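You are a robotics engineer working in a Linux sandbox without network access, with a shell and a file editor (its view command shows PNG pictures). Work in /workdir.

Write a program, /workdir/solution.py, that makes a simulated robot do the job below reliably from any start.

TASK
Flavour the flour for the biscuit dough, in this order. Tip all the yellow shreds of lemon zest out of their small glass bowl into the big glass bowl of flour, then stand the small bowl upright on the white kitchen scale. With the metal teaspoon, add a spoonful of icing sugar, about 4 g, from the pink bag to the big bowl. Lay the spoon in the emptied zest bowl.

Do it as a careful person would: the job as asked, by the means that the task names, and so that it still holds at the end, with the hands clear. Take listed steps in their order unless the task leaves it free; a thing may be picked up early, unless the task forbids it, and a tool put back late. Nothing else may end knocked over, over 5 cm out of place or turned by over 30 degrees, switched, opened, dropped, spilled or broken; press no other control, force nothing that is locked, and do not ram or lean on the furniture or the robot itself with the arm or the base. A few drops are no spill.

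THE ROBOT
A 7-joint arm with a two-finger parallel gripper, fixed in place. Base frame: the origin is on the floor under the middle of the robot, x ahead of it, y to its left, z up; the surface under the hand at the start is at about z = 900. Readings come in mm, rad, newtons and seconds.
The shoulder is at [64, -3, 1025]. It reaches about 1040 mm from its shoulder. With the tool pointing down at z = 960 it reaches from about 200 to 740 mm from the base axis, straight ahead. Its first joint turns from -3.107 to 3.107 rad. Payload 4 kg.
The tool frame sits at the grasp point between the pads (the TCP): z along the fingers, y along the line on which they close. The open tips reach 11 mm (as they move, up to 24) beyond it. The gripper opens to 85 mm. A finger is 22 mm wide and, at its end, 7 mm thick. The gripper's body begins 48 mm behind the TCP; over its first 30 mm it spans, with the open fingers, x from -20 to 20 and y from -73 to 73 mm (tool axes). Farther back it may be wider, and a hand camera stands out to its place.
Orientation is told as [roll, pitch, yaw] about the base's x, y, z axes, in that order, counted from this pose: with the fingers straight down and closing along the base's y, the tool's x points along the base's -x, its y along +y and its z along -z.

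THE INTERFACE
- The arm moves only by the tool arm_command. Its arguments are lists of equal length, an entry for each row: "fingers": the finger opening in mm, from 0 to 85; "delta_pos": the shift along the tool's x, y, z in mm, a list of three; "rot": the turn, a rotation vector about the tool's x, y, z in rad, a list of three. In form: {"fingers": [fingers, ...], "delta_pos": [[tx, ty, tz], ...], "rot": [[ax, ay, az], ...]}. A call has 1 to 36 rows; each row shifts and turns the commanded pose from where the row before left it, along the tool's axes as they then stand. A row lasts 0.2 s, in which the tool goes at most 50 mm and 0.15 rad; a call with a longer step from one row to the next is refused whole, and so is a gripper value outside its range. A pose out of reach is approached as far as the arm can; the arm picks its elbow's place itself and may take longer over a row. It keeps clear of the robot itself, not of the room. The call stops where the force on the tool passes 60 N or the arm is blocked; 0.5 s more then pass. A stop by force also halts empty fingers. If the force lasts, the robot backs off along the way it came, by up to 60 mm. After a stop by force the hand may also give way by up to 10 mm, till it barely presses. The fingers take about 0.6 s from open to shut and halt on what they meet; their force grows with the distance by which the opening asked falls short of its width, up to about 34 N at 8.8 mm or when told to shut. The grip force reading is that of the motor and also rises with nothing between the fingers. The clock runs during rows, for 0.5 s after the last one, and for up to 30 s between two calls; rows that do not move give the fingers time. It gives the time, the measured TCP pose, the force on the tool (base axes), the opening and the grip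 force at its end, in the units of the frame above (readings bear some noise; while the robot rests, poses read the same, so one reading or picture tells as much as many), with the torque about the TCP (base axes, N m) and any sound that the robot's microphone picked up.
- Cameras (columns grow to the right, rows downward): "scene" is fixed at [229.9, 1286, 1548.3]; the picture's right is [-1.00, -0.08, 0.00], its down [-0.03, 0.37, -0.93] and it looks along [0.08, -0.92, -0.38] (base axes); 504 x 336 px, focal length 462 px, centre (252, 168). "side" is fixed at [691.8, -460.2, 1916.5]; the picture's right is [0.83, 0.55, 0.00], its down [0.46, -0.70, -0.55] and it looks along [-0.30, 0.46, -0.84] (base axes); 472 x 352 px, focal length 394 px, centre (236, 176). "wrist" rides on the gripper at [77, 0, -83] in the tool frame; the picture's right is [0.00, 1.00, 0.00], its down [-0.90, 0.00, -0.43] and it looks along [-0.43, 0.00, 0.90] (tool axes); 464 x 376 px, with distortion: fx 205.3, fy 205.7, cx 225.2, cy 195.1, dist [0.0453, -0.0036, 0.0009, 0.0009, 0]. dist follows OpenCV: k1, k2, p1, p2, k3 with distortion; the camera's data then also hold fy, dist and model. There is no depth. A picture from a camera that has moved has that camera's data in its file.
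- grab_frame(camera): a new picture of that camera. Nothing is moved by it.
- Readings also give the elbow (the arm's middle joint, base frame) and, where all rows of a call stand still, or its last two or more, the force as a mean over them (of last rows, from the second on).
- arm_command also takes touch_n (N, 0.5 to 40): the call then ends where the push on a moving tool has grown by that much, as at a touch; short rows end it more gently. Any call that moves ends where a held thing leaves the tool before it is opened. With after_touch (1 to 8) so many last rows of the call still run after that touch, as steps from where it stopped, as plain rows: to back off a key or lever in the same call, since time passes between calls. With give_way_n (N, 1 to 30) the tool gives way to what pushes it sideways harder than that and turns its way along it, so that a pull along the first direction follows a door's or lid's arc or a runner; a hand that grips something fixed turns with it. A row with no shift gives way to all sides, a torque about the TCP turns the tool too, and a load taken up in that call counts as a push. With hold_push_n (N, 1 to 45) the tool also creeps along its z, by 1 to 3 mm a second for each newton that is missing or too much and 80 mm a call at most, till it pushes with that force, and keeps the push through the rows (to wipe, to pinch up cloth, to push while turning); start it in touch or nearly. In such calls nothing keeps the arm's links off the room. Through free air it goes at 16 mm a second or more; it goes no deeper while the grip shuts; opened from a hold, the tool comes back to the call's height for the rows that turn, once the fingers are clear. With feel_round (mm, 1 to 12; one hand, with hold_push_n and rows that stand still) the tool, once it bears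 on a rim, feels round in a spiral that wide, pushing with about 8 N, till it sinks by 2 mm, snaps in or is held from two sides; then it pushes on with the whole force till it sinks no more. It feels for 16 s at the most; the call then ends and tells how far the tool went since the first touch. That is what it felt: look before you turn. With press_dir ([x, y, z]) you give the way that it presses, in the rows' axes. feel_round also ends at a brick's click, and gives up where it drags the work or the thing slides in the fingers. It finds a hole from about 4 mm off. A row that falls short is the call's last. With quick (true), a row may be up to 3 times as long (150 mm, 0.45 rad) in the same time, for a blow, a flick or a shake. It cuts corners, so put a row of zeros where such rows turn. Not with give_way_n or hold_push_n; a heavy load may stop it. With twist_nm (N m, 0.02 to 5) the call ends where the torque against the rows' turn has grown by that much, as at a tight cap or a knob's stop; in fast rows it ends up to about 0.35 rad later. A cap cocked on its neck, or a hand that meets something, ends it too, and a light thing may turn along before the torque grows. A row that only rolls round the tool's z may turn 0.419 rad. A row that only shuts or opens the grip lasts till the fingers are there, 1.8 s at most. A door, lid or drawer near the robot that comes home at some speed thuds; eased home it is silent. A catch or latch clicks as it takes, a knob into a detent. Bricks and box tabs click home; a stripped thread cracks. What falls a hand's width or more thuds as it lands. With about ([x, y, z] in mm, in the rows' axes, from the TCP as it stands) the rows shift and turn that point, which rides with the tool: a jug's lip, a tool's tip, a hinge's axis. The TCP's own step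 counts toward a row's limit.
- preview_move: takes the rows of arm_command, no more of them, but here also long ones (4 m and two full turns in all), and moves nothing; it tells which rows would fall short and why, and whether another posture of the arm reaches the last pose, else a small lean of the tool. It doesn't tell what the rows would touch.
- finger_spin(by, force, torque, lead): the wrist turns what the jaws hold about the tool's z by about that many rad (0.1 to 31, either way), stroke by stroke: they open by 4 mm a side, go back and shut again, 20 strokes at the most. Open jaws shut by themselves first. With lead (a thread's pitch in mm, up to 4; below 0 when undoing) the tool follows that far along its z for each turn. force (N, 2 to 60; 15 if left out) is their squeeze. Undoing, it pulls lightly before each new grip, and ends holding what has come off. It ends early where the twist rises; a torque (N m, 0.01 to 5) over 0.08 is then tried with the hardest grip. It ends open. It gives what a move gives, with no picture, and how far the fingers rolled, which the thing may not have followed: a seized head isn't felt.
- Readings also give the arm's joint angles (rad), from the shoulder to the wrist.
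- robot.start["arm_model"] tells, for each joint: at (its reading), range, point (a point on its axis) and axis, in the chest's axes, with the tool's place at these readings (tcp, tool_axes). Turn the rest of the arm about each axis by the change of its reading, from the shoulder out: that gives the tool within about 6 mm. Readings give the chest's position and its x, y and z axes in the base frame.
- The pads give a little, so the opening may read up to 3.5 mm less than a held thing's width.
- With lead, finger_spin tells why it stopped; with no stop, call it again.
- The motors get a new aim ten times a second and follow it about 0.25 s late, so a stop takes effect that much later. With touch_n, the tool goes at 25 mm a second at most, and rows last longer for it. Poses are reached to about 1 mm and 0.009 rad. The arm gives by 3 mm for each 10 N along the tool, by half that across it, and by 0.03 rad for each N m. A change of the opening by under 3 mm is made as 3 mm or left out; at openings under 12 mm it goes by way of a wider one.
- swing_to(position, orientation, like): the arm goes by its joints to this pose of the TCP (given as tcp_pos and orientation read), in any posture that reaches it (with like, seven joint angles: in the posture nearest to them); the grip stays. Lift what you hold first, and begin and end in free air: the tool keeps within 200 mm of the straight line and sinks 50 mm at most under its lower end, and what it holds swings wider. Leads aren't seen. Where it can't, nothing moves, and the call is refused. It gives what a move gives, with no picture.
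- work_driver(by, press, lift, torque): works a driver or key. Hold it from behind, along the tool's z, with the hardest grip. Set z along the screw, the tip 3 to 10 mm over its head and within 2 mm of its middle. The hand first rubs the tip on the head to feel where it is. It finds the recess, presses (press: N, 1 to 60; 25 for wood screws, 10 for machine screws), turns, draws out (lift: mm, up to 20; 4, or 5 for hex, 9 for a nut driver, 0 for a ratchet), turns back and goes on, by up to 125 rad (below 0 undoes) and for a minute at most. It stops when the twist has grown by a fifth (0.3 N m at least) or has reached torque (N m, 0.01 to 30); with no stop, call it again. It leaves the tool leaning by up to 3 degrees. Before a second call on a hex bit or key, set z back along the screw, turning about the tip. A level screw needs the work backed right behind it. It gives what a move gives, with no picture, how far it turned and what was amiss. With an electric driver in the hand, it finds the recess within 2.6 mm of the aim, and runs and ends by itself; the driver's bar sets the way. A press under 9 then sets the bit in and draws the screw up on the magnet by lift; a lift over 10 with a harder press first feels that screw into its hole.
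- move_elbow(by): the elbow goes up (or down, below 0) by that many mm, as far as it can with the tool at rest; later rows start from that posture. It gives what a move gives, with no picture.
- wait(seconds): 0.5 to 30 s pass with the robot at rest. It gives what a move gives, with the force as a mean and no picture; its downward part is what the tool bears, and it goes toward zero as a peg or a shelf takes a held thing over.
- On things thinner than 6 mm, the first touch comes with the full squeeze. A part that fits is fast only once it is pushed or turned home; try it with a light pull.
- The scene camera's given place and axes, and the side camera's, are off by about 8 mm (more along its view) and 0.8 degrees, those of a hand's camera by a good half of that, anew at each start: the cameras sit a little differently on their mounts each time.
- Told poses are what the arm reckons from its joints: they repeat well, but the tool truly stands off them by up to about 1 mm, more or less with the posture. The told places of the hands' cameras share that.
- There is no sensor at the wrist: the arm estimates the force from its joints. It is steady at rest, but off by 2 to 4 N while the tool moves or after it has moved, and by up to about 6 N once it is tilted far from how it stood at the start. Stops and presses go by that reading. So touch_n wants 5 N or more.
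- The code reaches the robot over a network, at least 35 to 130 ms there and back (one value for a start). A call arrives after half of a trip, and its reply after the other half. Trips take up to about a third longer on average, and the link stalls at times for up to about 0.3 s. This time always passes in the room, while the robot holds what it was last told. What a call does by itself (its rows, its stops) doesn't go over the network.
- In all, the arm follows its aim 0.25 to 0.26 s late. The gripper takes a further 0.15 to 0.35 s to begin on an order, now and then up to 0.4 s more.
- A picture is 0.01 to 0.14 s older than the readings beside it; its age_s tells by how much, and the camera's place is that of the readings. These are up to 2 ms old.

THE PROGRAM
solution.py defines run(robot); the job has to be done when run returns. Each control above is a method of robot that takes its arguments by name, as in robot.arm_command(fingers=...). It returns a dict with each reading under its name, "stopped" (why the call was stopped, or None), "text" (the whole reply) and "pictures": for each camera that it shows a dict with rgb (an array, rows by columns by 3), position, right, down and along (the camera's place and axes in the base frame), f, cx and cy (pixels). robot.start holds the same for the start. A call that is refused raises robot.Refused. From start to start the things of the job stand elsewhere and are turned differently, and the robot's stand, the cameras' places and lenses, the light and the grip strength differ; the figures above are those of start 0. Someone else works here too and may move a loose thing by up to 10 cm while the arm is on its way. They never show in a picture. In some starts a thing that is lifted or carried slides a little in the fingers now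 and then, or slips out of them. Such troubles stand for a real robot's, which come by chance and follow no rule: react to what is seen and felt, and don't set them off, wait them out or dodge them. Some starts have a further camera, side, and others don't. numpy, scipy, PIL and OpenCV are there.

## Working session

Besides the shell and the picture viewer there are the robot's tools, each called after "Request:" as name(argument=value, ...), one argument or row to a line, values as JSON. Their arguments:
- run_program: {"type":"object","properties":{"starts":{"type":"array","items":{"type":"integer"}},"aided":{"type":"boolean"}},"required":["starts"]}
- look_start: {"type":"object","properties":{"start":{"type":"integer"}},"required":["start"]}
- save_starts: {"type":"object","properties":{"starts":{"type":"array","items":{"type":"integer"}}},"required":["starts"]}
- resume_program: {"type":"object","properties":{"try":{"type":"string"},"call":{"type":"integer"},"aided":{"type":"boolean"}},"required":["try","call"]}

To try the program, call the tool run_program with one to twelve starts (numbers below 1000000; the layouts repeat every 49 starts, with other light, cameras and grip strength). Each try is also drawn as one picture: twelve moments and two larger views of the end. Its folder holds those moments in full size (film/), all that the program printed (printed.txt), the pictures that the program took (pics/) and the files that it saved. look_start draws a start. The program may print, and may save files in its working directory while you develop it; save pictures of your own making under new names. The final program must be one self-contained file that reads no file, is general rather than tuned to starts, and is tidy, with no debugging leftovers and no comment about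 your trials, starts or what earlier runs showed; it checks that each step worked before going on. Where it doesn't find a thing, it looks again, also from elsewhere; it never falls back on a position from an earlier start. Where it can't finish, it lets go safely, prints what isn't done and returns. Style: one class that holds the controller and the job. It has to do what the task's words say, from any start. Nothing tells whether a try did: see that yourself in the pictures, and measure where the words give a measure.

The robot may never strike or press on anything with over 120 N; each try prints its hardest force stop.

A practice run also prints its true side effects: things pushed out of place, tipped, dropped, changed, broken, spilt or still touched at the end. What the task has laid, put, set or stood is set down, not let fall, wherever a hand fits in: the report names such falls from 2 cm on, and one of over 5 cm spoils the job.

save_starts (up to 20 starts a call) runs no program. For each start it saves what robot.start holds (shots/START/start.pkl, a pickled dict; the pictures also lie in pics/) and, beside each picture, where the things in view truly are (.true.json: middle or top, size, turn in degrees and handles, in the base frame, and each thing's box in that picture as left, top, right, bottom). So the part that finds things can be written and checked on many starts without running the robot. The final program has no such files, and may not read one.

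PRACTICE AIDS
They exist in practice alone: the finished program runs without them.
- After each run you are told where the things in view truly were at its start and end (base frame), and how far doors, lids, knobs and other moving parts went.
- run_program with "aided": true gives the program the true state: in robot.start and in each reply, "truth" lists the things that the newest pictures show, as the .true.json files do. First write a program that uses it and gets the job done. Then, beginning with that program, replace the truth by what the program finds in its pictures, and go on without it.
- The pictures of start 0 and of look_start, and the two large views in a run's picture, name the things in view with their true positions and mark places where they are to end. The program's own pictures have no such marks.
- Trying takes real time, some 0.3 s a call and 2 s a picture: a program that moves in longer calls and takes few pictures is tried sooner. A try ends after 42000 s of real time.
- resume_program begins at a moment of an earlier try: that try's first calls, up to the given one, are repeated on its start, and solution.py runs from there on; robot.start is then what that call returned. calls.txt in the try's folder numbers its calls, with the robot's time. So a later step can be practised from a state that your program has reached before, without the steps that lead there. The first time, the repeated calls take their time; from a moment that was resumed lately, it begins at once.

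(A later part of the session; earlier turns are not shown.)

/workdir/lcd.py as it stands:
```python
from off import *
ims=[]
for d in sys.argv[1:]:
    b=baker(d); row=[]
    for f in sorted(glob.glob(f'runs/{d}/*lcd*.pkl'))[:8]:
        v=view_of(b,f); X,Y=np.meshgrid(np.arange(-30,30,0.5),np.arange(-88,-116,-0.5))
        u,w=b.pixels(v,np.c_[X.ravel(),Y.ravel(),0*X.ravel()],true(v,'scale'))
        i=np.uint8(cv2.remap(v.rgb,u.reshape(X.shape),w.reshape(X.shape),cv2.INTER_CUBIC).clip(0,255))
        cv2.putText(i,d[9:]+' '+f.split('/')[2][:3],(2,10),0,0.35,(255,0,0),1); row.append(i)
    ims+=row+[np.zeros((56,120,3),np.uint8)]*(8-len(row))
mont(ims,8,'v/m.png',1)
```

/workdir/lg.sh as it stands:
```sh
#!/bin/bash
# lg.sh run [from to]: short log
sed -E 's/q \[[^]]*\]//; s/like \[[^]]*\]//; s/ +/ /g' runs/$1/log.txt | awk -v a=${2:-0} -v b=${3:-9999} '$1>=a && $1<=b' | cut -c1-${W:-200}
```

```bash
cd /workdir && export OMP_NUM_THREADS=1 && python lcd.py 027_start14 027_start17 027_start18 027_start21 && for r in 14 16 17 18 21; do echo == $r; grep -E "^SCOOP" runs/027_start$r/printed.txt | awk '{printf "%s:%s@%d ",$2,$3,$4}'; echo; ./lg.sh 027_start$r | grep -E "^[0-9]+ GAUGE" | awk '{print}' | sed -E 's/GAUGE //' | cut -c1-90 | awk 'NR%3==1' | head -9; done
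```

```text
== 14
41:3.1@80 70:1.8@76 98:3.9@70 162:3.0@68 181:2.9@64 200:1.7@60 269:4.0@58 288:2.5@58 
30 [0.42] [-0.1 -0.3 -0.3] turn 0 [-1.2 1.3 -0.6] tilt err -1
65 [0.39] [-12.9 0.4 -1.2] turn 1 [-0.7 1.6 0.2] tilt err -1
112 [0.41] [-23.6 -0.2 -5.4] turn 4 [-1.1 1. -0.6] tilt err -1
176 [0.41] [-13. 0.3 -3.9] turn 4 [-1.1 0.6 -2.4] tilt err 1
259 [0.4] [ 4. -1.7 -10. ] turn 7 [-5.8 0.5 2.4] tilt err 2
== 16
39:4.7@80 90:0.0@79 202:4.6@71 308:4.9@70 359:0.0@70 410:3.9@61 461:0.0@59 512:0.0@58 618:5.9@58 669:0.0@59 
30 [0.21] [ 2.8 -1.3 -7.1] turn 4 [-3.1 2. 3.3] tilt err 4
85 [0.33] [-7.4 2.5 10.8] turn 10 [-0.5 -1.4 -3.7] tilt err -9
192 [0.5] [-0.3 0.8 -0.1] turn 1 [-1.9 -1. -0.7] tilt err -1
248 [0.34] [ 1.9 0.2 -2.6] turn 0 [-1.3 -1.5 1.6] tilt err -5
349 [0.3] [-1.5 -0.4 3.1] turn 3 [-2.1 -0.7 -0.1] tilt err 3
405 [0.41] [-0.6 0.5 -1. ] turn 1 [-1.7 -0.8 1.2] tilt err -0
503 [0.33] [-1.4 -0.5 -2. ] turn 1 [0.6 0.8 1.4] tilt err 1
558 [0.31] [-0.6 -0.5 6.6] turn 4 [-1.2 -1.7 -3.8] tilt err -9
659 [0.31] [-2.2 -0.3 4.1] turn 5 [-2.5 -0.6 -0.5] tilt err 3
== 17
40:1.6@80 59:3.5@73 78:3.2@70 138:3.2@66 204:3.2@63 223:2.7@59 242:3.2@58 312:0.0@58 331:1.2@58 
30 [0.38] [-0.5 0.2 -0. ] turn 1 [-1.4 -0.3 -0.1] tilt err -1
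73 [0.35] [-1.8 0.4 -1.4] turn 2 [-2.2 -0.2 -1.2] tilt err 3
133 [0.4] [-10.1 0.5 0.2] turn 1 [-0.9 -0.5 -2.3] tilt err 0
199 [0.32] [-1.1 -0.1 1.5] turn 2 [-0.2 0.5 0.5] tilt err -2
256 [0.34] [-13.3 -1.3 -12.2] turn 11 [-4.5 -0.3 1.9] tilt err 7
326 [0.36] [-3.1 0.7 2.9] turn 3 [-0.7 -0.6 0.7] tilt err -2
== 18
39:3.8@80 59:4.6@77 111:2.3@77 172:4.1@71 224:0.0@70 383:4.0@61 481:3.1@59 533:0.0@58 585:4.7@58 605:3.2@58 
29 [0.38] [-0.3 -0.5 -0.6] turn 1 [-0.4 0.1 1.7] tilt err 1
101 [0.44] [-0. -0.9 -0.2] turn 1 [-0.2 0.9 1. ] tilt err 1
158 [0.37] [-1.9 0.4 -1.7] turn 2 [-3.8 0.3 -0. ] tilt err -0
219 [0.37] [ 0.7 -0.5 -5.6] turn 4 [-3.5 1.8 0.8] tilt err -1
323 [0.35] [ -5.3 0.1 -20.2] turn 18 [-7.2 1.1 -0.9] tilt err 8
378 [0.34] [-11.6 -0.2 -13.8] turn 12 [-1. 0.2 -1.1] tilt err 1
523 [0.34] [ 2.1 -1.9 -3.4] turn 5 [-3.4 -0.3 -0.8] tilt err -9
580 [0.38] [ 0.4 -0.2 -1.3] turn 0 [-1.4 0.2 1.1] tilt err -0
653 [0.35] [-0.3 -1.7 2.5] turn 2 [-0.5 -0.5 -1.9] tilt err -6
== 21
75:3.2@80 127:3.7@76 209:1.9@73 306:4.4@67 402:3.7@66 454:0.0@64 594:5.6@58 647:0.0@59 
29 [0.39] [-0.6 1. -0.2] turn 1 [-1.8 0.5 -0.5] tilt err 0
117 [0.38] [0. 0.3 0.6] turn 1 [-1.1 -0.5 -1.8] tilt err 1
199 [0.32] [-0.7 0.7 0.7] turn 2 [-1. -0.4 0.7] tilt err -2
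296 [0.31] [ 3. 1.2 -9.2] turn 6 [-5.8 -0.3 3. ] tilt err 6
392 [0.3] [ 2.3 0.1 -4.3] turn 5 [-4.1 0. -0.5] tilt err 4
449 [0.33] [ 5. -1.4 -11.8] turn 11 [-8.5 1.3 0.2] tilt err 10
637 [0.31] [ 2. -0.4 -11.8] turn 8 [-5.2 -0.1 4.2] tilt err 8
694 [0.36] [ 3.3 -0.6 -5.5] turn 3 [-1.1 -1.3 2.7] tilt err -10
```

View /workdir/v/m.png

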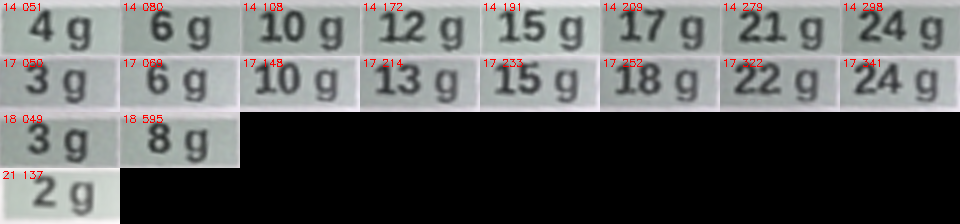

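```bash
cd /workdir && ls && cat mk.py && wc -l src/*.py 2>/dev/null; ls src* 
```

```text
cal.py
dev.py
e1.py
fake.py
fix0_4.npy
fix10_3.npy
fix10_6.npy
geo.py
kin.py
lcd.py
lg.sh
lib.py
mk.py
mkexp.py
mont.py
off.py
p1.py
p2.py
p3.py
p4.py
p5.py
p6.py
p7.py
p8.py
p9.py
pics
runs
shots
show.py
show2.py
solution.py
src
src_v1
src_v2
start0
sug.py
sugdata.py
t
tab.py
v
var.py
xs.sh
z.py
import sys,os
def source(*extra):
    r=lambda p: open(f'/workdir/src/{p}.py').read() if os.path.exists(f'/workdir/src/{p}.py') else ''
    return r('head').replace('#SHAPES\n',r('shapes'))+''.join(r(p) for p in ('arm','camera','finders','job')+extra)
if __name__=='__main__': open('/workdir/solution.py','w').write(source(*sys.argv[1:]))
   59 src/aided.py
  194 src/arm.py
  110 src/camera.py
   10 src/exp_base.py
  103 src/finders.py
  113 src/head.py
  342 src/job.py
   73 src/shapes.py
   38 src/weigh_dev.py
   24 src/x_shake.py
   36 src/x_weigh.py
 1102 total
src:
aided.py
arm.py
camera.py
exp_base.py
finders.py
head.py
job.py
shapes.py
weigh_dev.py
x_shake.py
x_weigh.py

src_v1:
aided.py
arm.py
camera_marble.py
head.py
job.py
weigh_dev.py

src_v2:
aided.py
arm.py
camera.py
exp_base.py
head.py
job.py
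shapes.py
weigh_dev.py
```

```bash
cd /workdir && cat src/head.py src/shapes.py src/arm.py
```

```text
"""Tips the lemon zest into the flour, stands its bowl on the scale, adds a spoonful of icing
sugar and lays the spoon in the emptied bowl.

Lengths are in mm, angles in degrees (joints in rad), poses are 4 x 4 matrices in the base frame.
"""
from itertools import product
from types import SimpleNamespace

import cv2
import numpy as np
from scipy.spatial.transform import Rotation


def shift(x=0.0, y=0.0, z=0.0):
    pose = np.eye(4)
    pose[:3, 3] = x, y, z
    return pose


def turn(axis, degrees):
    pose = np.eye(4)
    pose[:3, :3] = Rotation.from_euler(axis, degrees, degrees=True).as_matrix()
    return pose


def stands(rows):
    """A pose for each row of x, y, z, heading, pitch and roll."""
    poses = np.tile(np.eye(4), (len(rows), 1, 1))
    poses[:, :3, 3] = rows[:, :3]
    poses[:, :3, :3] = Rotation.from_euler("ZYX", rows[:, 3:], degrees=True).as_matrix()
    return poses


def stand(x, y, z, heading=0.0, pitch=0.0, roll=0.0):
    return stands(np.array([[x, y, z, heading, pitch, roll]], float))[0]


def heading_of(pose):
    return np.degrees(np.arctan2(pose[1, 0], pose[0, 0]))


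def apart(one, other):
    """The distance and the angle between two poses."""
    twist = Rotation.from_matrix(one[:3, :3].T @ other[:3, :3])
    return np.linalg.norm(one[:3, 3] - other[:3, 3]), np.degrees(twist.magnitude())


def between(starts, goals, step, angle):
    """Evenly spaced poses from each start to its goal, no more than step and angle apart."""
    offset = goals[:, :3, 3] - starts[:, :3, 3]
    twist = Rotation.from_matrix(starts[:, :3, :3].transpose(0, 2, 1) @ goals[:, :3, :3]).as_rotvec()
    count = int(np.ceil(max(1, np.linalg.norm(offset, axis=1).max() / step,
                            np.degrees(np.linalg.norm(twist, axis=1).max()) / angle)))
    for part in np.arange(1, count + 1) / count:
        poses = starts.copy()
        poses[:, :3, 3] += part * offset
        poses[:, :3, :3] = starts[:, :3, :3] @ Rotation.from_rotvec(part * twist).as_matrix()
        yield poses


# The hand.
READ_ZERO = np.diag([-1.0, 1.0, -1.0])      # the tool's axes where the orientation reads zero
DOWN = np.diag([1.0, -1.0, -1.0, 1.0])      # fingers down, camera towards +x
CAMERA = shift(77, 0, -83) @ turn("y", -25.5)
FINGER_HEEL = shift(-11, 0, 24)             # the fingertips' corner away from the camera
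HAND_BALLS = np.array([[0, 35, -58, 22], [0, -35, -58, 22], [0, 0, -80, 38], [0, 0, -122, 42],
                       [80, 10, -99, 25], [80, -10, -99, 25], [56, 25, -152, 28], [56, -25, -152, 28],
                       [0, 0, -190, 48], [0, 0, -250, 52], [0, 0, -310, 65]], float)
MAST = (-60.0, 172.0, 45.0, 3000.0)         # x, y, radius, top

# The things.
TITLES = {"big": "big bowl", "bowl": "zest bowl", "scale": "scale", "bag": "sugar bag", "spoon": "spoon"}
COUNTER = 900.0
AREA = (150.0, 900.0), (-600.0, 750.0)      # the stretch of counter that the arm can reach, in x and y
BIG_RADIUS, BIG_HEIGHT = 130.5, 118.0
BOWL_RADIUS, BOWL_HEIGHT = 75.0, 65.0
SCALE_HEIGHT = 18.0
BAG_RADIUS, BAG_HEIGHT = 56.0, 145.0
STATIONS = (430, 400, 60), (470, 140, 20), (470, -90, -20), (430, -320, -60)    # x, y and yaw of the survey
CARRY = COUNTER + BIG_HEIGHT + 40           # the height of the zest bowl's foot on its way

# The zest bowl's frame sits in the middle of its rim, with the pouring lip towards +x.
BOWL_GRIP = shift(0, 70, -8) @ turn("x", -13) @ turn("y", -30) @ turn("z", 180) @ DOWN
# The spoon's frame sits in the middle of its hollow, level with its edge, with the tip towards +x.
SPOON_EDGE = 10.5
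SPOON_LEAN = 15.0
SPOON_REST = (23.0, 24.0, 33.0)             # in the zest bowl: ahead of its middle, over its foot, pitch
SUGAR_WANTED = (3.4, 4.8)


#SHAPES

class Baker:
    """The arm's controller, the hand camera's finders and the job."""

    def __init__(self, robot):
        self.robot = robot
        self.reading = robot.start
        self.pose = self.measured()
        self.opening = 85.0
        self.read_model(robot.start["arm_model"], np.array(robot.start["chest position"]))
        self.surveys = self.setbacks = self.pours = 0
        self.mounting = np.eye(4)
        self.white = np.full(3, 170.0)
        self.random = np.random.default_rng(0)
        self.big = self.bowl = self.scale = self.spoon = self.bag = None
        self.spare_place = None
        self.held = None
        self.spoon_grip = self.first_grip = self.spoon_hold(SPOON_LEAN)
        self.spoon_stirred = False
        self.dip = 80.0
        self.done = set()

def ring(radius, height, count=36):
    angles = np.linspace(0, 2 * np.pi, count + 1)
    return np.c_[radius * np.cos(angles), radius * np.sin(angles), np.full(count + 1, height)]


def trace(corners, step):
    """Points about step apart along the line through the corners."""
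    pieces = [np.linspace(a, b, max(1, round(np.linalg.norm(np.subtract(b, a)) / step)), endpoint=False)
              for a, b in zip(corners, corners[1:])]
    return np.vstack([*pieces, corners[-1]])


def oblong(middle, half_x, half_y, cut, step):
    """Points round a level rectangle with its corners cut."""
    half = [(half_x, half_y - cut, 0), (half_x - cut, half_y, 0), (cut - half_x, half_y, 0), (-half_x, half_y - cut, 0)]
    return trace([*half, *np.negative(half), half[0]], step) + middle


def both_sides(line):
    """Along the line and back along its mirror image."""
    return np.vstack([line, np.multiply(line, (1, -1, 1))[::-1]])


def split(kind, weight, line, pieces):
    """A part in pieces, so that each of them has to be seen."""
    cuts = np.linspace(0, len(line) - 1, pieces + 1).round().astype(int)
    return [(kind, weight / pieces, line[a:b + 1]) for a, b in zip(cuts, cuts[1:])]


def shape(*parts, sign=(), turns=0, level=0.0, view=0.0, least=0.0):
    """A thing's parts, each (kind, weight, points): an edge along the points, or a tint or a look at them.

    sign holds further parts that tell it from its like at a distance, and turns is how far its heading is
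    open either way. Its frame stands level over the counter, a close look is taken from view over the
    counter, and least is the mark from which it counts as seen.
    """
    return SimpleNamespace(parts=parts, sign=sign, turns=turns, level=level, view=view, least=least)


EDGE = 0.07     # the slope of brightness that counts as half an edge
# Logarithms of brightness, red over green and blue over green, against the counter's: their means and spreads.
TINTS = {"blue": ((-0.7, -0.5, 0.26), (0.6, 0.2, 0.15)), "zest": ((-0.08, 0.12, -0.42), (0.25, 0.06, 0.16)),
         "grey": ((-0.15, 0.02, -0.03), (0.55, 0.08, 0.1)), "counter": ((-0.1, 0.0, 0.0), (0.3, 0.04, 0.05)),
         "paper": ((-0.2, 0.08, -0.13), (0.35, 0.05, 0.07)), "pink": ((-0.35, 0.5, 0.2), (0.5, 0.2, 0.15)),
         "white": ((0.1, 0.03, -0.04), (0.15, 0.04, 0.04)), "green": ((-0.2, -0.09, -0.12), (0.3, 0.04, 0.05))}
HOLLOW = both_sides([(-22.5, 4, 0), (-18, 9.5, 0), (-12, 13, 0), (-5, 14.2, 0), (2, 13.7, 0), (10, 11.7, 0),
                     (17, 8.2, 0), (20.5, 5, 0), (22.3, 2, 0)])
HANDLE = trace([(-27, 2, 2), (-40, 2, 3.5), (-60, 2.5, 1), (-85, 3.8, -5), (-105, 4, -8.5), (-116.5, 3.5, -8.5)], 12)
PAD = trace([(11, 49.5, 11), (11, 42.5, 11), (-11, 42.5, 11), (-11, 42.5, -26), (11, 42.5, -26), (11, 49.5, -26),
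             (11, 49.5, 11)], 3)
FINGERS = shape(("finger", 1, PAD), ("finger", 1, PAD * (1, -1, 1)))
SPOON_OUTLINE = shape(*split("edge", 6, np.vstack([HOLLOW, HOLLOW[0]]), 6), ("edge", 0.5, HANDLE),
                      ("edge", 0.5, HANDLE * (1, -1, 1)), least=0.15)
SHAPES = {
    "big": shape(("edge", 1, ring(BIG_RADIUS - 1, BIG_HEIGHT)), ("blue", 1, ring(115, BIG_HEIGHT, 16)),
                 view=400, least=0.25),
    "bowl": shape(("edge", 1, ring(73, BOWL_HEIGHT - 1)), ("edge", 1, ring(65.5, 48)), ("grey", 1, ring(60, 55, 12)),
                  sign=[("zest", 1, np.vstack([ring(10, 10, 6), ring(22, 10, 12), ring(34, 12, 18)]))],
                  view=290, least=0.36),
    "scale": shape(("edge", 2, oblong((0, -18, 0), 85, 110, 9, 20)), ("edge", 0.5, oblong((0, -102, 0), 29.5, 12, 1, 15)),
                   ("white", 1, oblong((0, 0, 0), 70, 70, 30, 80)), ("green", 0.5, oblong((0, -102, 0), 24, 7, 2, 12)),
                   turns=180, level=SCALE_HEIGHT, view=290, least=0.38),
    "bag": shape(*split("edge", 3, oblong((0, 0, 143), 41.5, 28, 5, 8), 4),
                 *split("paper", 3, oblong((0, 0, 143), 37, 23.5, 4, 8), 6), ("counter", 1, ring(80, 0, 12)),
                 sign=[("pink", 1.3, oblong((0, 0, 50), 44, 30, 8, 20))],
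                 turns=90, view=350, least=0.3),
    "spoon": shape(*split("edge", 1, HOLLOW, 2), ("edge", 0.7, both_sides(HANDLE)),
                   ("metal", 0.7, HOLLOW[1:7] * 0.7), ("metal", 0.7, HOLLOW[11:17] * 0.7),
                   ("metal", 0.7, HANDLE[::2] * (1, 0, 1)), ("bare", 1, HOLLOW[1:-1] * 1.4),
                   ("bare", 0.3, np.array([(-124, 0, -8.5), (-130, 0, -8.5)])),
                   *(("bare", 0.7, (HANDLE[1::2] + (0, 8, 0)) * (1, side, 1)) for side in (-1, 1)),
                   turns=180, level=SPOON_EDGE, view=270, least=0.42),
}
    # ---- Kinematics and planning ----

    def read_model(self, model, chest):
        self.rest = np.array(model["at"])
        self.low, self.high = np.array(model["range"]).T
        self.points = np.array(model["point"]) + chest
        self.axes = np.array(model["axis"]) / np.linalg.norm(model["axis"], axis=1)[:, None]
        self.twists = np.zeros((7, 4, 4))
        for twist, point, axis in zip(self.twists, self.points, self.axes):
            twist[:3, :3] = np.cross(np.eye(3), axis)
            twist[:3, 3] = np.cross(point, axis)
        self.tool = shift(*(np.array(model["tcp"]) + chest))
        self.tool[:3, :3] = Rotation.from_matrix(np.transpose(model["tool_axes"])).as_matrix()

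    def forward(self, joints):
        """For rows of joint angles: the tool's poses and the joints' points and axes."""
        chain = np.tile(np.eye(4), (len(joints), 1, 1))
        points, axes = [], []
        for k, twist in enumerate(self.twists):
            points.append(chain[:, :3, :3] @ self.points[k] + chain[:, :3, 3])
            axes.append(chain[:, :3, :3] @ self.axes[k])
            angle = (joints[:, k] - self.rest[k])[:, None, None]
            chain = chain @ (np.eye(4) + np.sin(angle) * twist + (1 - np.cos(angle)) * (twist @ twist))
        return chain @ self.tool, np.stack(points, 1), np.stack(axes, 1)

    def inverse(self, joints, goals, rounds, ease=0.0, size=6):
        """Least-motion steps towards the goals (their positions alone with size 3).

        With ease the spare freedom is used to back off the joints' limits.
        """
        for _ in range(rounds):
            poses, points, axes = self.forward(joints)
            twist = Rotation.from_matrix(goals[:, :3, :3] @ poses[:, :3, :3].transpose(0, 2, 1))
            error = np.c_[(goals[:, :3, 3] - poses[:, :3, 3]) / 400, twist.as_rotvec()][:, :size]
            gains = np.dstack([np.cross(axes, poses[:, None, :3, 3] - points) / 400, axes])[..., :size]
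            relief = ease * (np.clip(joints, self.low + 0.4, self.high - 0.4) - joints)
            rest = error - np.einsum("nji,nj->ni", gains, relief)
            normal = gains.transpose(0, 2, 1) @ gains + 5e-4 * np.eye(size)
            change = relief + (gains @ np.linalg.solve(normal, rest[..., None]))[..., 0]
            change /= np.maximum(1, np.abs(change).max(1, keepdims=True) / 0.3)
            joints = np.clip(joints + change, self.low, self.high)
        return joints, np.abs(error).max(1), points

    def room(self, poses, points, things):
        """The least gap between the hand or arm and the upright cylinders in things."""
        hand = np.einsum("nij,kj->nki", poses[:, :3, :3], HAND_BALLS[:, :3]) + poses[:, None, :3, 3]
        shoulder, elbow, wrist = points[:, 1], points[:, 3], points[:, 5]
        arm = np.stack([(shoulder + elbow) / 2, elbow, (elbow + wrist) / 2], 1)
        balls, radii = np.concatenate([hand, arm], 1), np.r_[HAND_BALLS[:, 3], 55, 65, 50]
        gap = balls[..., 2] - COUNTER - 25
        for x, y, radius, top in [MAST, *things]:
            beside = np.hypot(balls[..., 0] - x, balls[..., 1] - y) - radius
            gap = np.minimum(gap, np.hypot(np.maximum(beside, 0), np.maximum(balls[..., 2] - top, 0)))
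        return (gap - radii).min(1)

    def obstacles(self, but=None):
        sizes = {"big": (BIG_RADIUS, BIG_HEIGHT), "bag": (BAG_RADIUS, BAG_HEIGHT),
                 "bowl": (BOWL_RADIUS, BOWL_HEIGHT)}
        return [(*place[:2, 3], radius, place[2, 3] + height) for name, (radius, height) in sizes.items()
                if name not in (but, self.held) and (place := getattr(self, name)) is not None]

    def plan(self, ways, swing, but=None):
        """Picks the best of ways, each (cost, poses, choice), that the arm can follow.

        With swing the arm may begin in any posture, else it goes on from where it is.
        The more setbacks there have been, the more the pick is left to chance.
        Gives the way's poses, its choice and the posture to begin in.
        """
        keys = np.array([([] if swing else [self.pose]) + poses for _, poses, _ in ways])
        now = np.array(self.reading["joint angles"])
        if swing:
            seeds = np.array([[0.8 * elbow, 0.6, elbow, 1.4, 0, 1.2, roll]
                              for elbow in (0, -0.6, 0.6, -1.2, 1.2) for roll in (-2, 0, 2)])
            way = np.repeat(np.arange(len(ways)), len(seeds))
            joints = np.tile(seeds, (len(ways), 1))
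            joints[:, 0] += np.arctan2(keys[way, 0, 1, 3], keys[way, 0, 0, 3] - self.points[0, 0])
            joints = self.inverse(joints, keys[way, 0], 25, ease=0.3)[0]
        else:
            way = np.arange(len(ways))
            joints = np.tile(now, (len(ways), 1))
        first = joints
        cost = np.array([cost for cost, _, _ in ways])[way] + 0.04 * np.abs(first - now).sum(1)
        cost += 0.05 * self.setbacks * self.random.random(len(way))
        strain = np.zeros(len(way))
        things = self.obstacles(but)
        path = [keys[:, 0]] if swing else []
        for k in range(1, keys.shape[1]):
            path += between(keys[:, k - 1], keys[:, k], 45, 9)
        for poses in path:
            after, miss, points = self.inverse(joints, poses[way], 4)
            slack = np.minimum(after - self.low, self.high - after)
            slack[:, 3] = np.minimum(slack[:, 3], after[:, 3] - 0.15)
            slack, gap = slack.min(1), self.room(poses[way], points, things)
            strain = np.maximum(strain, 8 * np.maximum(0.25 - slack, 0) + np.maximum(25 - gap, 0) / 10
                                + 0.25 * np.abs(after[:, 2]) + np.maximum(1300 - points[:, 3, 2], 0) / 200)
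            cost += 0.04 * np.abs(after - joints).sum(1)
            good = (miss < 4e-3) & (slack > 0.06) & (gap > 2)
            if not good.any():
                raise RuntimeError("the arm has no way to do that")
            way, joints, first, cost, strain = way[good], after[good], first[good], cost[good], strain[good]
        best = np.argmin(cost + strain)
        return ways[way[best]][1], ways[way[best]][2], first[best]

    # ---- Motion ----

    def measured(self):
        pose = shift(*self.reading["tcp_pos"])
        pose[:3, :3] = Rotation.from_euler("xyz", self.reading["orientation"]).as_matrix() @ READ_ZERO
        return pose

    def move(self, *goals, step=35.0, angle=7.0, **options):
        """Goes through the goals in straight lines. True if a touch that was asked for ended it."""
        path = [self.pose]
        for goal in goals:
            path += [poses[0] for poses in between(path[-1][None], goal[None], step, angle)]
        for k in range(0, len(path) - 1, 36):
            part = path[k:k + 37]
            rows = np.linalg.inv(part[:-1]) @ np.array(part[1:])
            self.reading = self.robot.arm_command(
                fingers=[self.opening] * len(rows), delta_pos=rows[:, :3, 3].tolist(),
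                rot=Rotation.from_matrix(rows[:, :3, :3]).as_rotvec().tolist(), **options)
            actual, why = self.measured(), self.reading["stopped"] or ""
            if "as much as was asked" in why:
                self.pose = min(part, key=lambda pose: apart(pose, actual)[0]).copy()
                self.pose[:3, 3] = actual[:3, 3]
                return True
            if why or "out of reach" in self.reading["text"]:
                self.pose = actual
                raise RuntimeError(why or "a pose was out of reach")
            self.pose = part[-1].copy()
            if apart(self.pose, actual)[0] > 2:
                self.pose[:3, 3] = actual[:3, 3]
        return False

    def fingers(self, opening):
        self.opening = float(opening)
        self.move(self.pose, self.pose, self.pose)
        return self.reading["width"]

    def stages(self, start, goal, depth=0):
        """Postures on the way to goal, between which the tool keeps high and near the straight line."""
        parts = np.linspace(0, 1, 9)[:, None]
        track = self.forward(start + parts * (goal - start))[0][:, :3, 3]
        off = track - (track[0] + parts * (track[-1] - track[0]))
        if depth > 3 or (off[:, 2].min() > -15 and np.linalg.norm(off, axis=1).max() < 120):
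            return [goal]
        target = shift(*(track[4, :2] - off[4, :2] / 2), max(track[0, 2], track[-1, 2]))
        middle = self.inverse((start + goal)[None] / 2, target[None], 12, ease=0.2, size=3)[0][0]
        return self.stages(start, middle, depth + 1) + self.stages(middle, goal, depth + 1)

    def climb(self, joints, height):
        """Postures that raise the tool straight to height, letting it lean as suits the joints."""
        x, y, z = self.forward(joints[None])[0][0, :3, 3]
        postures = [joints]
        for level in np.linspace(z, max(z, height), int(max(0, height - z) // 25) + 1)[1:]:
            postures.append(self.inverse(postures[-1][None], shift(x, y, level)[None], 4, ease=0.05, size=3)[0][0])
        return np.array(postures)

    def rise(self, height):
        self.move(*self.forward(self.climb(np.array(self.reading["joint angles"]), height))[0][1:])

    def swing(self, joints, goal):
        """Goes by the joints to a pose in free air; where that is refused, rows follow the same way."""
        try:
            self.reading = self.robot.swing_to(
                position=goal[:3, 3].tolist(), like=joints.tolist(),
                orientation=Rotation.from_matrix(goal[:3, :3] @ READ_ZERO).as_euler("xyz").tolist())
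        except self.robot.Refused:
            self.move(*self.forward(np.linspace(self.reading["joint angles"], joints, 13)[1:-1])[0], goal)
            return
        self.pose = goal if apart(goal, self.measured())[0] < 3 else self.measured()
        if self.reading["stopped"]:
            raise RuntimeError(self.reading["stopped"])

    def begin(self, ways, but=None):
        """Goes over everything to the first pose of the best way; gives that way's choice."""
        poses, choice, posture = self.plan(ways, swing=True, but=but)
        height = COUNTER + (300 if self.held else 220)
        self.rise(height)
        descent = self.climb(posture, height)[::-1]
        goals = [*self.forward(descent)[0][:-1], poses[0]]
        stages = self.stages(np.array(self.reading["joint angles"]), descent[0])
        for joints, goal in zip(stages, [*self.forward(np.array(stages))[0][:-1], goals[0]]):
            self.swing(joints, goal)
        self.move(*goals[1:])
        return choice

    def look_from(self, x, y, z, yaws=range(-90, 91, 30), leans=(0, 12)):
        """A picture from the camera at that place, looking down; yaws count from the way outward."""
        outward = np.degrees(np.arctan2(y, x))
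        self.begin([(lean / 20, [stand(x, y, z, outward + yaw, lean) @ DOWN @ np.linalg.inv(CAMERA)], None)
                    for yaw, lean in product(yaws, leans)])
        return self.snap()
```

```bash
cd /workdir && cat src/camera.py src/finders.py
```

```text
    # ---- The hand camera ----

    def snap(self):
        """A view from the hand camera."""
        picture = self.robot.grab_frame(camera="wrist")["pictures"]["wrist"]
        told = shift(*picture["position"])
        told[:3, :3] = Rotation.from_matrix(np.transpose([picture[k] for k in ("right", "down", "along")])).as_matrix()
        return SimpleNamespace(picture=picture, rgb=picture["rgb"].astype(np.float32), told=told, maps={},
                               tool=self.measured(), width=self.reading["width"])

    def pixels(self, view, points, poses=np.eye(4)):
        """The columns and rows of points, for one pose of their frame or a row of them."""
        local = (np.linalg.inv(view.told @ self.mounting)[:3] @ poses).astype(np.float32)
        x, y, z = np.moveaxis(local[..., :3] @ np.float32(points).T + local[..., 3:], -2, 0)
        x, y = (np.clip(side / np.maximum(z, 1e-3), -2, 2) for side in (x, y))
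        k1, k2, p1, p2, k3 = map(float, view.picture["dist"])
        f, fy, cx, cy = (float(view.picture[key]) for key in ("f", "fy", "cx", "cy"))
        square = x * x + y * y
        swell = 1 + square * (k1 + square * (k2 + square * k3)) + 2 * (p1 * y + p2 * x)
        return cx + f * (x * swell + p2 * square), cy + fy * (y * swell + p1 * square)

    def cover(self, view, corners, pose):
        """The pixels within the hull of the corners."""
        hull = cv2.convexHull(np.dstack(self.pixels(view, corners, pose)))
        return cv2.fillConvexPoly(np.zeros(view.rgb.shape[:2], np.uint8), np.int32(hull.round()), 1) > 0

    def clear(self, view):
        """The pixels that the gripper leaves free."""
        half = view.width / 2
        tip = 26 - 14 * (half / 42.5) ** 2
        hidden = self.cover(view, list(product((-35, 20), (-45, 45), (-48, -60))), view.tool)
        for side in (-1, 1):
            for part in (((half - 1, tip), (half + 14, tip), (half + 14, -40), (half - 1, tip - 45)),
                         ((half, tip - 40), (half + 45, tip - 50), (75, -55), (half / 2, -55))):
                hidden |= self.cover(view, [(x, side * y, z) for x in (-13, 13) for y, z in part], view.tool)
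        return ~hidden

    def colours(self, view, blur=1.0):
        light = np.log((cv2.GaussianBlur(view.rgb, (0, 0), blur) + 4) / (self.white + 4)).astype(np.float32)
        return np.dstack([light.mean(-1), light[..., 0] - light[..., 1], light[..., 2] - light[..., 1]])

    def feature(self, view, kind):
        """For each pixel, its edge's strength and doubled direction, or how much it has a tint or a look."""
        if kind in TINTS:
            mean, spread = TINTS[kind]
            return np.exp(-0.5 * (((self.colours(view) - mean) / spread) ** 2).sum(-1, keepdims=True))
        if kind == "bare":
            return self.feature(view, "counter") * (1 - np.linalg.norm(self.feature(view, "edge"), axis=-1, keepdims=True))
        if kind == "metal":
            return self.feature(view, "grey") * (1 - self.feature(view, "bare"))
        down, right = np.gradient(cv2.GaussianBlur(view.rgb / self.white, (0, 0), 0.7), axis=(0, 1))
        doubled = ((right + 1j * down) ** 2).mean(-1)
        return np.dstack([doubled.real, doubled.imag]) / (np.abs(doubled)[..., None] + EDGE ** 2)

    def chart(self, view, kind, blur):
        """A feature's map, blurred, and blank where the gripper hides the view."""
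        if (kind, blur) not in view.maps:
            view.maps[kind, blur] = (
                cv2.GaussianBlur(self.chart(view, kind, 0), (0, 0), blur) if blur else
                np.float32(self.feature(view, kind) * (kind == "finger" or self.clear(view)[..., None])))
        return view.maps[kind, blur]

    def rate(self, view, thing, poses, blur):
        """For each pose, the geometric mean of how well the thing's parts lie on their edges and tints."""
        total = 0
        for kind, weight, points in thing.parts:
            u, v = self.pixels(view, points, poses)
            if kind in ("edge", "finger"):
                along = np.diff(u + 1j * v) ** 2
                edges = cv2.remap(self.chart(view, kind, blur), (u[:, 1:] + u[:, :-1]) / 2, (v[:, 1:] + v[:, :-1]) / 2,
                                  cv2.INTER_LINEAR)
                marks = -(edges[..., 0] * along.real + edges[..., 1] * along.imag) / (np.abs(along) + 1e-6)
            else:
                marks = cv2.remap(self.chart(view, kind, blur), u, v, cv2.INTER_LINEAR)
            total += weight * np.log(np.maximum(marks.mean(1), 0) + 0.03)
        return np.exp(total / sum(weight for _, weight, _ in thing.parts))

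    def match(self, views, thing, base, spread, count, after=np.eye(4)):
        """The pose within spread of base that fits the views best, and its mark.

        Random poses are rated on blurred maps; the best of them then climb on ever sharper ones.
        """
        def marks(rows, blur):
            poses = base @ stands(rows) @ after
            return np.concatenate([np.mean([self.rate(view, thing, poses[k:k + 5000], blur) for view in views], 0)
                                   for k in range(0, len(poses), 5000)])

        rows = self.random.uniform(-1, 1, (count, 6)) * spread
        rows = rows[np.argsort(-marks(rows, 3))[:40]]
        for size, blur in ((6, 3), (4, 3), (3, 2), (2, 2), (1.5, 1), (1, 1), (0.6, 1), (0.3, 1)):
            steps = self.random.normal(size=(len(rows), 40, 6)) * np.minimum(size, np.multiply(spread, size / 12))
            steps[:, 0] = 0
            tries = np.clip(rows[:, None] + steps, np.negative(spread), spread)
            rated = marks(tries.reshape(-1, 6), blur).reshape(len(rows), -1)
            rows = tries[np.arange(len(rows)), rated.argmax(1)]
        best = rated.max(1).argmax()
        return base @ stand(*rows[best]) @ after, rated.max()

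    def calibrate(self, views):
        """Takes the counter's colour, and the camera's true place on its mount from the open fingers' edges."""
        floor = np.array([(x, y, COUNTER) for x in range(280, 640, 4) for y in range(-400, 560, 4)])
        seen = np.vstack([cv2.remap(view.rgb * self.clear(view)[..., None], *self.pixels(view, floor, np.eye(4)[None]),
                                    cv2.INTER_NEAREST)[0] for view in views])
        self.white = np.median(seen[seen.min(1) > 30], axis=0)
        hand = np.linalg.inv(views[0].told) @ views[0].tool
        alike = [SimpleNamespace(**{**vars(view), "told": np.eye(4), "maps": {}}) for view in views]
        self.mounting = np.eye(4)
        seen, _ = self.match(alike, FINGERS, np.eye(4), (14, 14, 22, 1.2, 0, 0), 20000, hand)
        self.mounting = hand @ np.linalg.inv(seen)


    # ---- Finding things ----

    def survey(self):
        """Looks over the whole counter, from other places each time, for the things whose place is not known."""
        self.fingers(85)
        dx, dy = self.random.uniform(-60, 60, 2) if self.surveys else (0, 0)
        self.surveys += 1
        views = [self.look_from(x + dx, y + dy, COUNTER + 430, (yaw - 10, yaw + 10)) for x, y, yaw in STATIONS]
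        self.calibrate(views)
        for name, thing in SHAPES.items():
            if getattr(self, name) is None:
                signed = shape(*thing.parts, *(() if name == "bowl" and self.pours else thing.sign))
                middle = shift(*np.mean(AREA, axis=1), COUNTER + thing.level)
                spread = *np.ptp(AREA, axis=1) / 2, 0, thing.turns, 0, 0
                pose, mark = max((self.match([view], signed, middle, spread, 20000 + 700 * thing.turns)
                                  for view in views), key=lambda found: found[1])
                setattr(self, name, pose if mark >= thing.least else None)

    def seek(self, *names):
        for _ in range(3):
            if any(getattr(self, name) is None for name in names):
                self.survey()
        for name in names:
            if getattr(self, name) is None:
                raise RuntimeError(f"the {TITLES[name]} is nowhere to be seen")

    def find(self, name, view, ease=1.0):
        """Finds a thing anew round its last place; gives how far it has moved, or None if it is not seen."""
        thing, last = SHAPES[name], getattr(self, name)
        pose, mark = self.match([view], thing, last, (10, 10, 0, min(thing.turns, 10), 0, 0), 300)
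        other, rival = self.match([view], thing, shift(*last[:3, 3]), (150, 150, 0, thing.turns, 0, 0),
                                  5000 + 200 * thing.turns)
        if rival > mark * (1.0 if apart(pose, other)[0] < 25 else 1.2):
            pose, mark = other, rival
        if mark < ease * thing.least:
            return None
        setattr(self, name, pose)
        return apart(last, pose)[0]

    def locate(self, name):
        """Finds a thing closely, from above; gives that view. One that is not there is sought again."""
        self.fingers(85)
        aside = np.zeros(2)
        for _ in range(5):
            self.seek(name)
            place = getattr(self, name)[:2, 3] + aside
            view = self.look_from(*place * min(1, 680 / np.linalg.norm(place)), COUNTER + SHAPES[name].view)
            moved = self.find(name, view)
            if moved is not None and moved < 50:
                return view
            if moved is None and aside.any():
                setattr(self, name, None)
            aside = self.random.choice((-35, 35), 2) * (moved is None and not aside.any())
        raise RuntimeError(f"the {TITLES[name]} could not be made out")

    def recheck(self, name, view):
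        """How far a thing has moved, from a view in which the hand may hide some of it."""
        moved = self.find(name, view, ease=0.8)
        if moved is None:
            raise RuntimeError(f"the {TITLES[name]} is not where it was")
        return moved

    def confirm(self, name, view, limit):
        if self.recheck(name, view) > limit:
            raise RuntimeError(f"the {TITLES[name]} has moved")

    def gauge_spoon(self, view):
        """Measures how far the spoon has slid and tipped between the pads."""
        pinch = view.tool @ np.linalg.inv(self.first_grip) @ shift(-73)
        spoon, mark = self.match([view], SPOON_OUTLINE, pinch, (30, 2, 2, 2, 20, 0), 6000, shift(73))
        if mark < SPOON_OUTLINE.least or view.width < 4.5:
            raise RuntimeError("the spoon sits askew in the fingers")
        self.spoon_grip = np.linalg.inv(spoon) @ view.tool

    def weigh(self, empty, loaded):
        """The grams of sugar on the spoon, from how much of its hollow the heap covers in two like views."""
        x, y = np.meshgrid(np.arange(-23, 23, 0.5), np.arange(-15, 15, 0.5))
        hollow = np.abs(y) < np.interp(x, *HOLLOW[:9, :2].T, 0, 0) - 0.5
        u, v = self.pixels(loaded, np.c_[x.ravel(), y.ravel(), 0 * x.ravel()],
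                           loaded.tool @ np.linalg.inv(self.spoon_grip))
        before, after = (cv2.remap((view.rgb / self.white).min(-1), u.reshape(x.shape), v.reshape(x.shape),
                                   cv2.INTER_LINEAR) for view in (empty, loaded))
        metal = np.median(before[hollow])
        glare = cv2.dilate(np.uint8(before > 1.35 * metal), np.ones((3, 3))) > 0
        bright = after > max(1.3 * metal, (metal + np.percentile(after[hollow & ~glare], 88)) / 2)
        heap = cv2.morphologyEx(np.uint8(hollow & bright & ~glare), cv2.MORPH_OPEN, np.ones((4, 4)))
        if heap.any():
            cv2.fillConvexPoly(heap, cv2.convexHull(cv2.findNonZero(heap)), 1)
        return 7.2 * heap[hollow].mean()

    def zest_left(self, view):
        """Whether any yellow shows in the small bowl, against the scale's white."""
        inside = (self.cover(view, np.vstack([ring(70, 60), ring(35, 0)]), self.bowl) & self.clear(view)
                  & self.cover(view, SHAPES["scale"].parts[0][2], self.scale))
        _, red, blue = self.colours(view, 0.8)[inside].T
        return inside.any() and (red - blue > np.median(red - blue) + 0.13).sum() > 2

    def spoon_in_bowl(self, view):
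        ahead, height, pitch = SPOON_REST
        _, mark = self.match([view], SPOON_OUTLINE, self.bowl, (15, 15, 8, 180, 10, 0), 30000,
                             stand(ahead, 0, height, 0, pitch))
        return mark >= SPOON_OUTLINE.least
```

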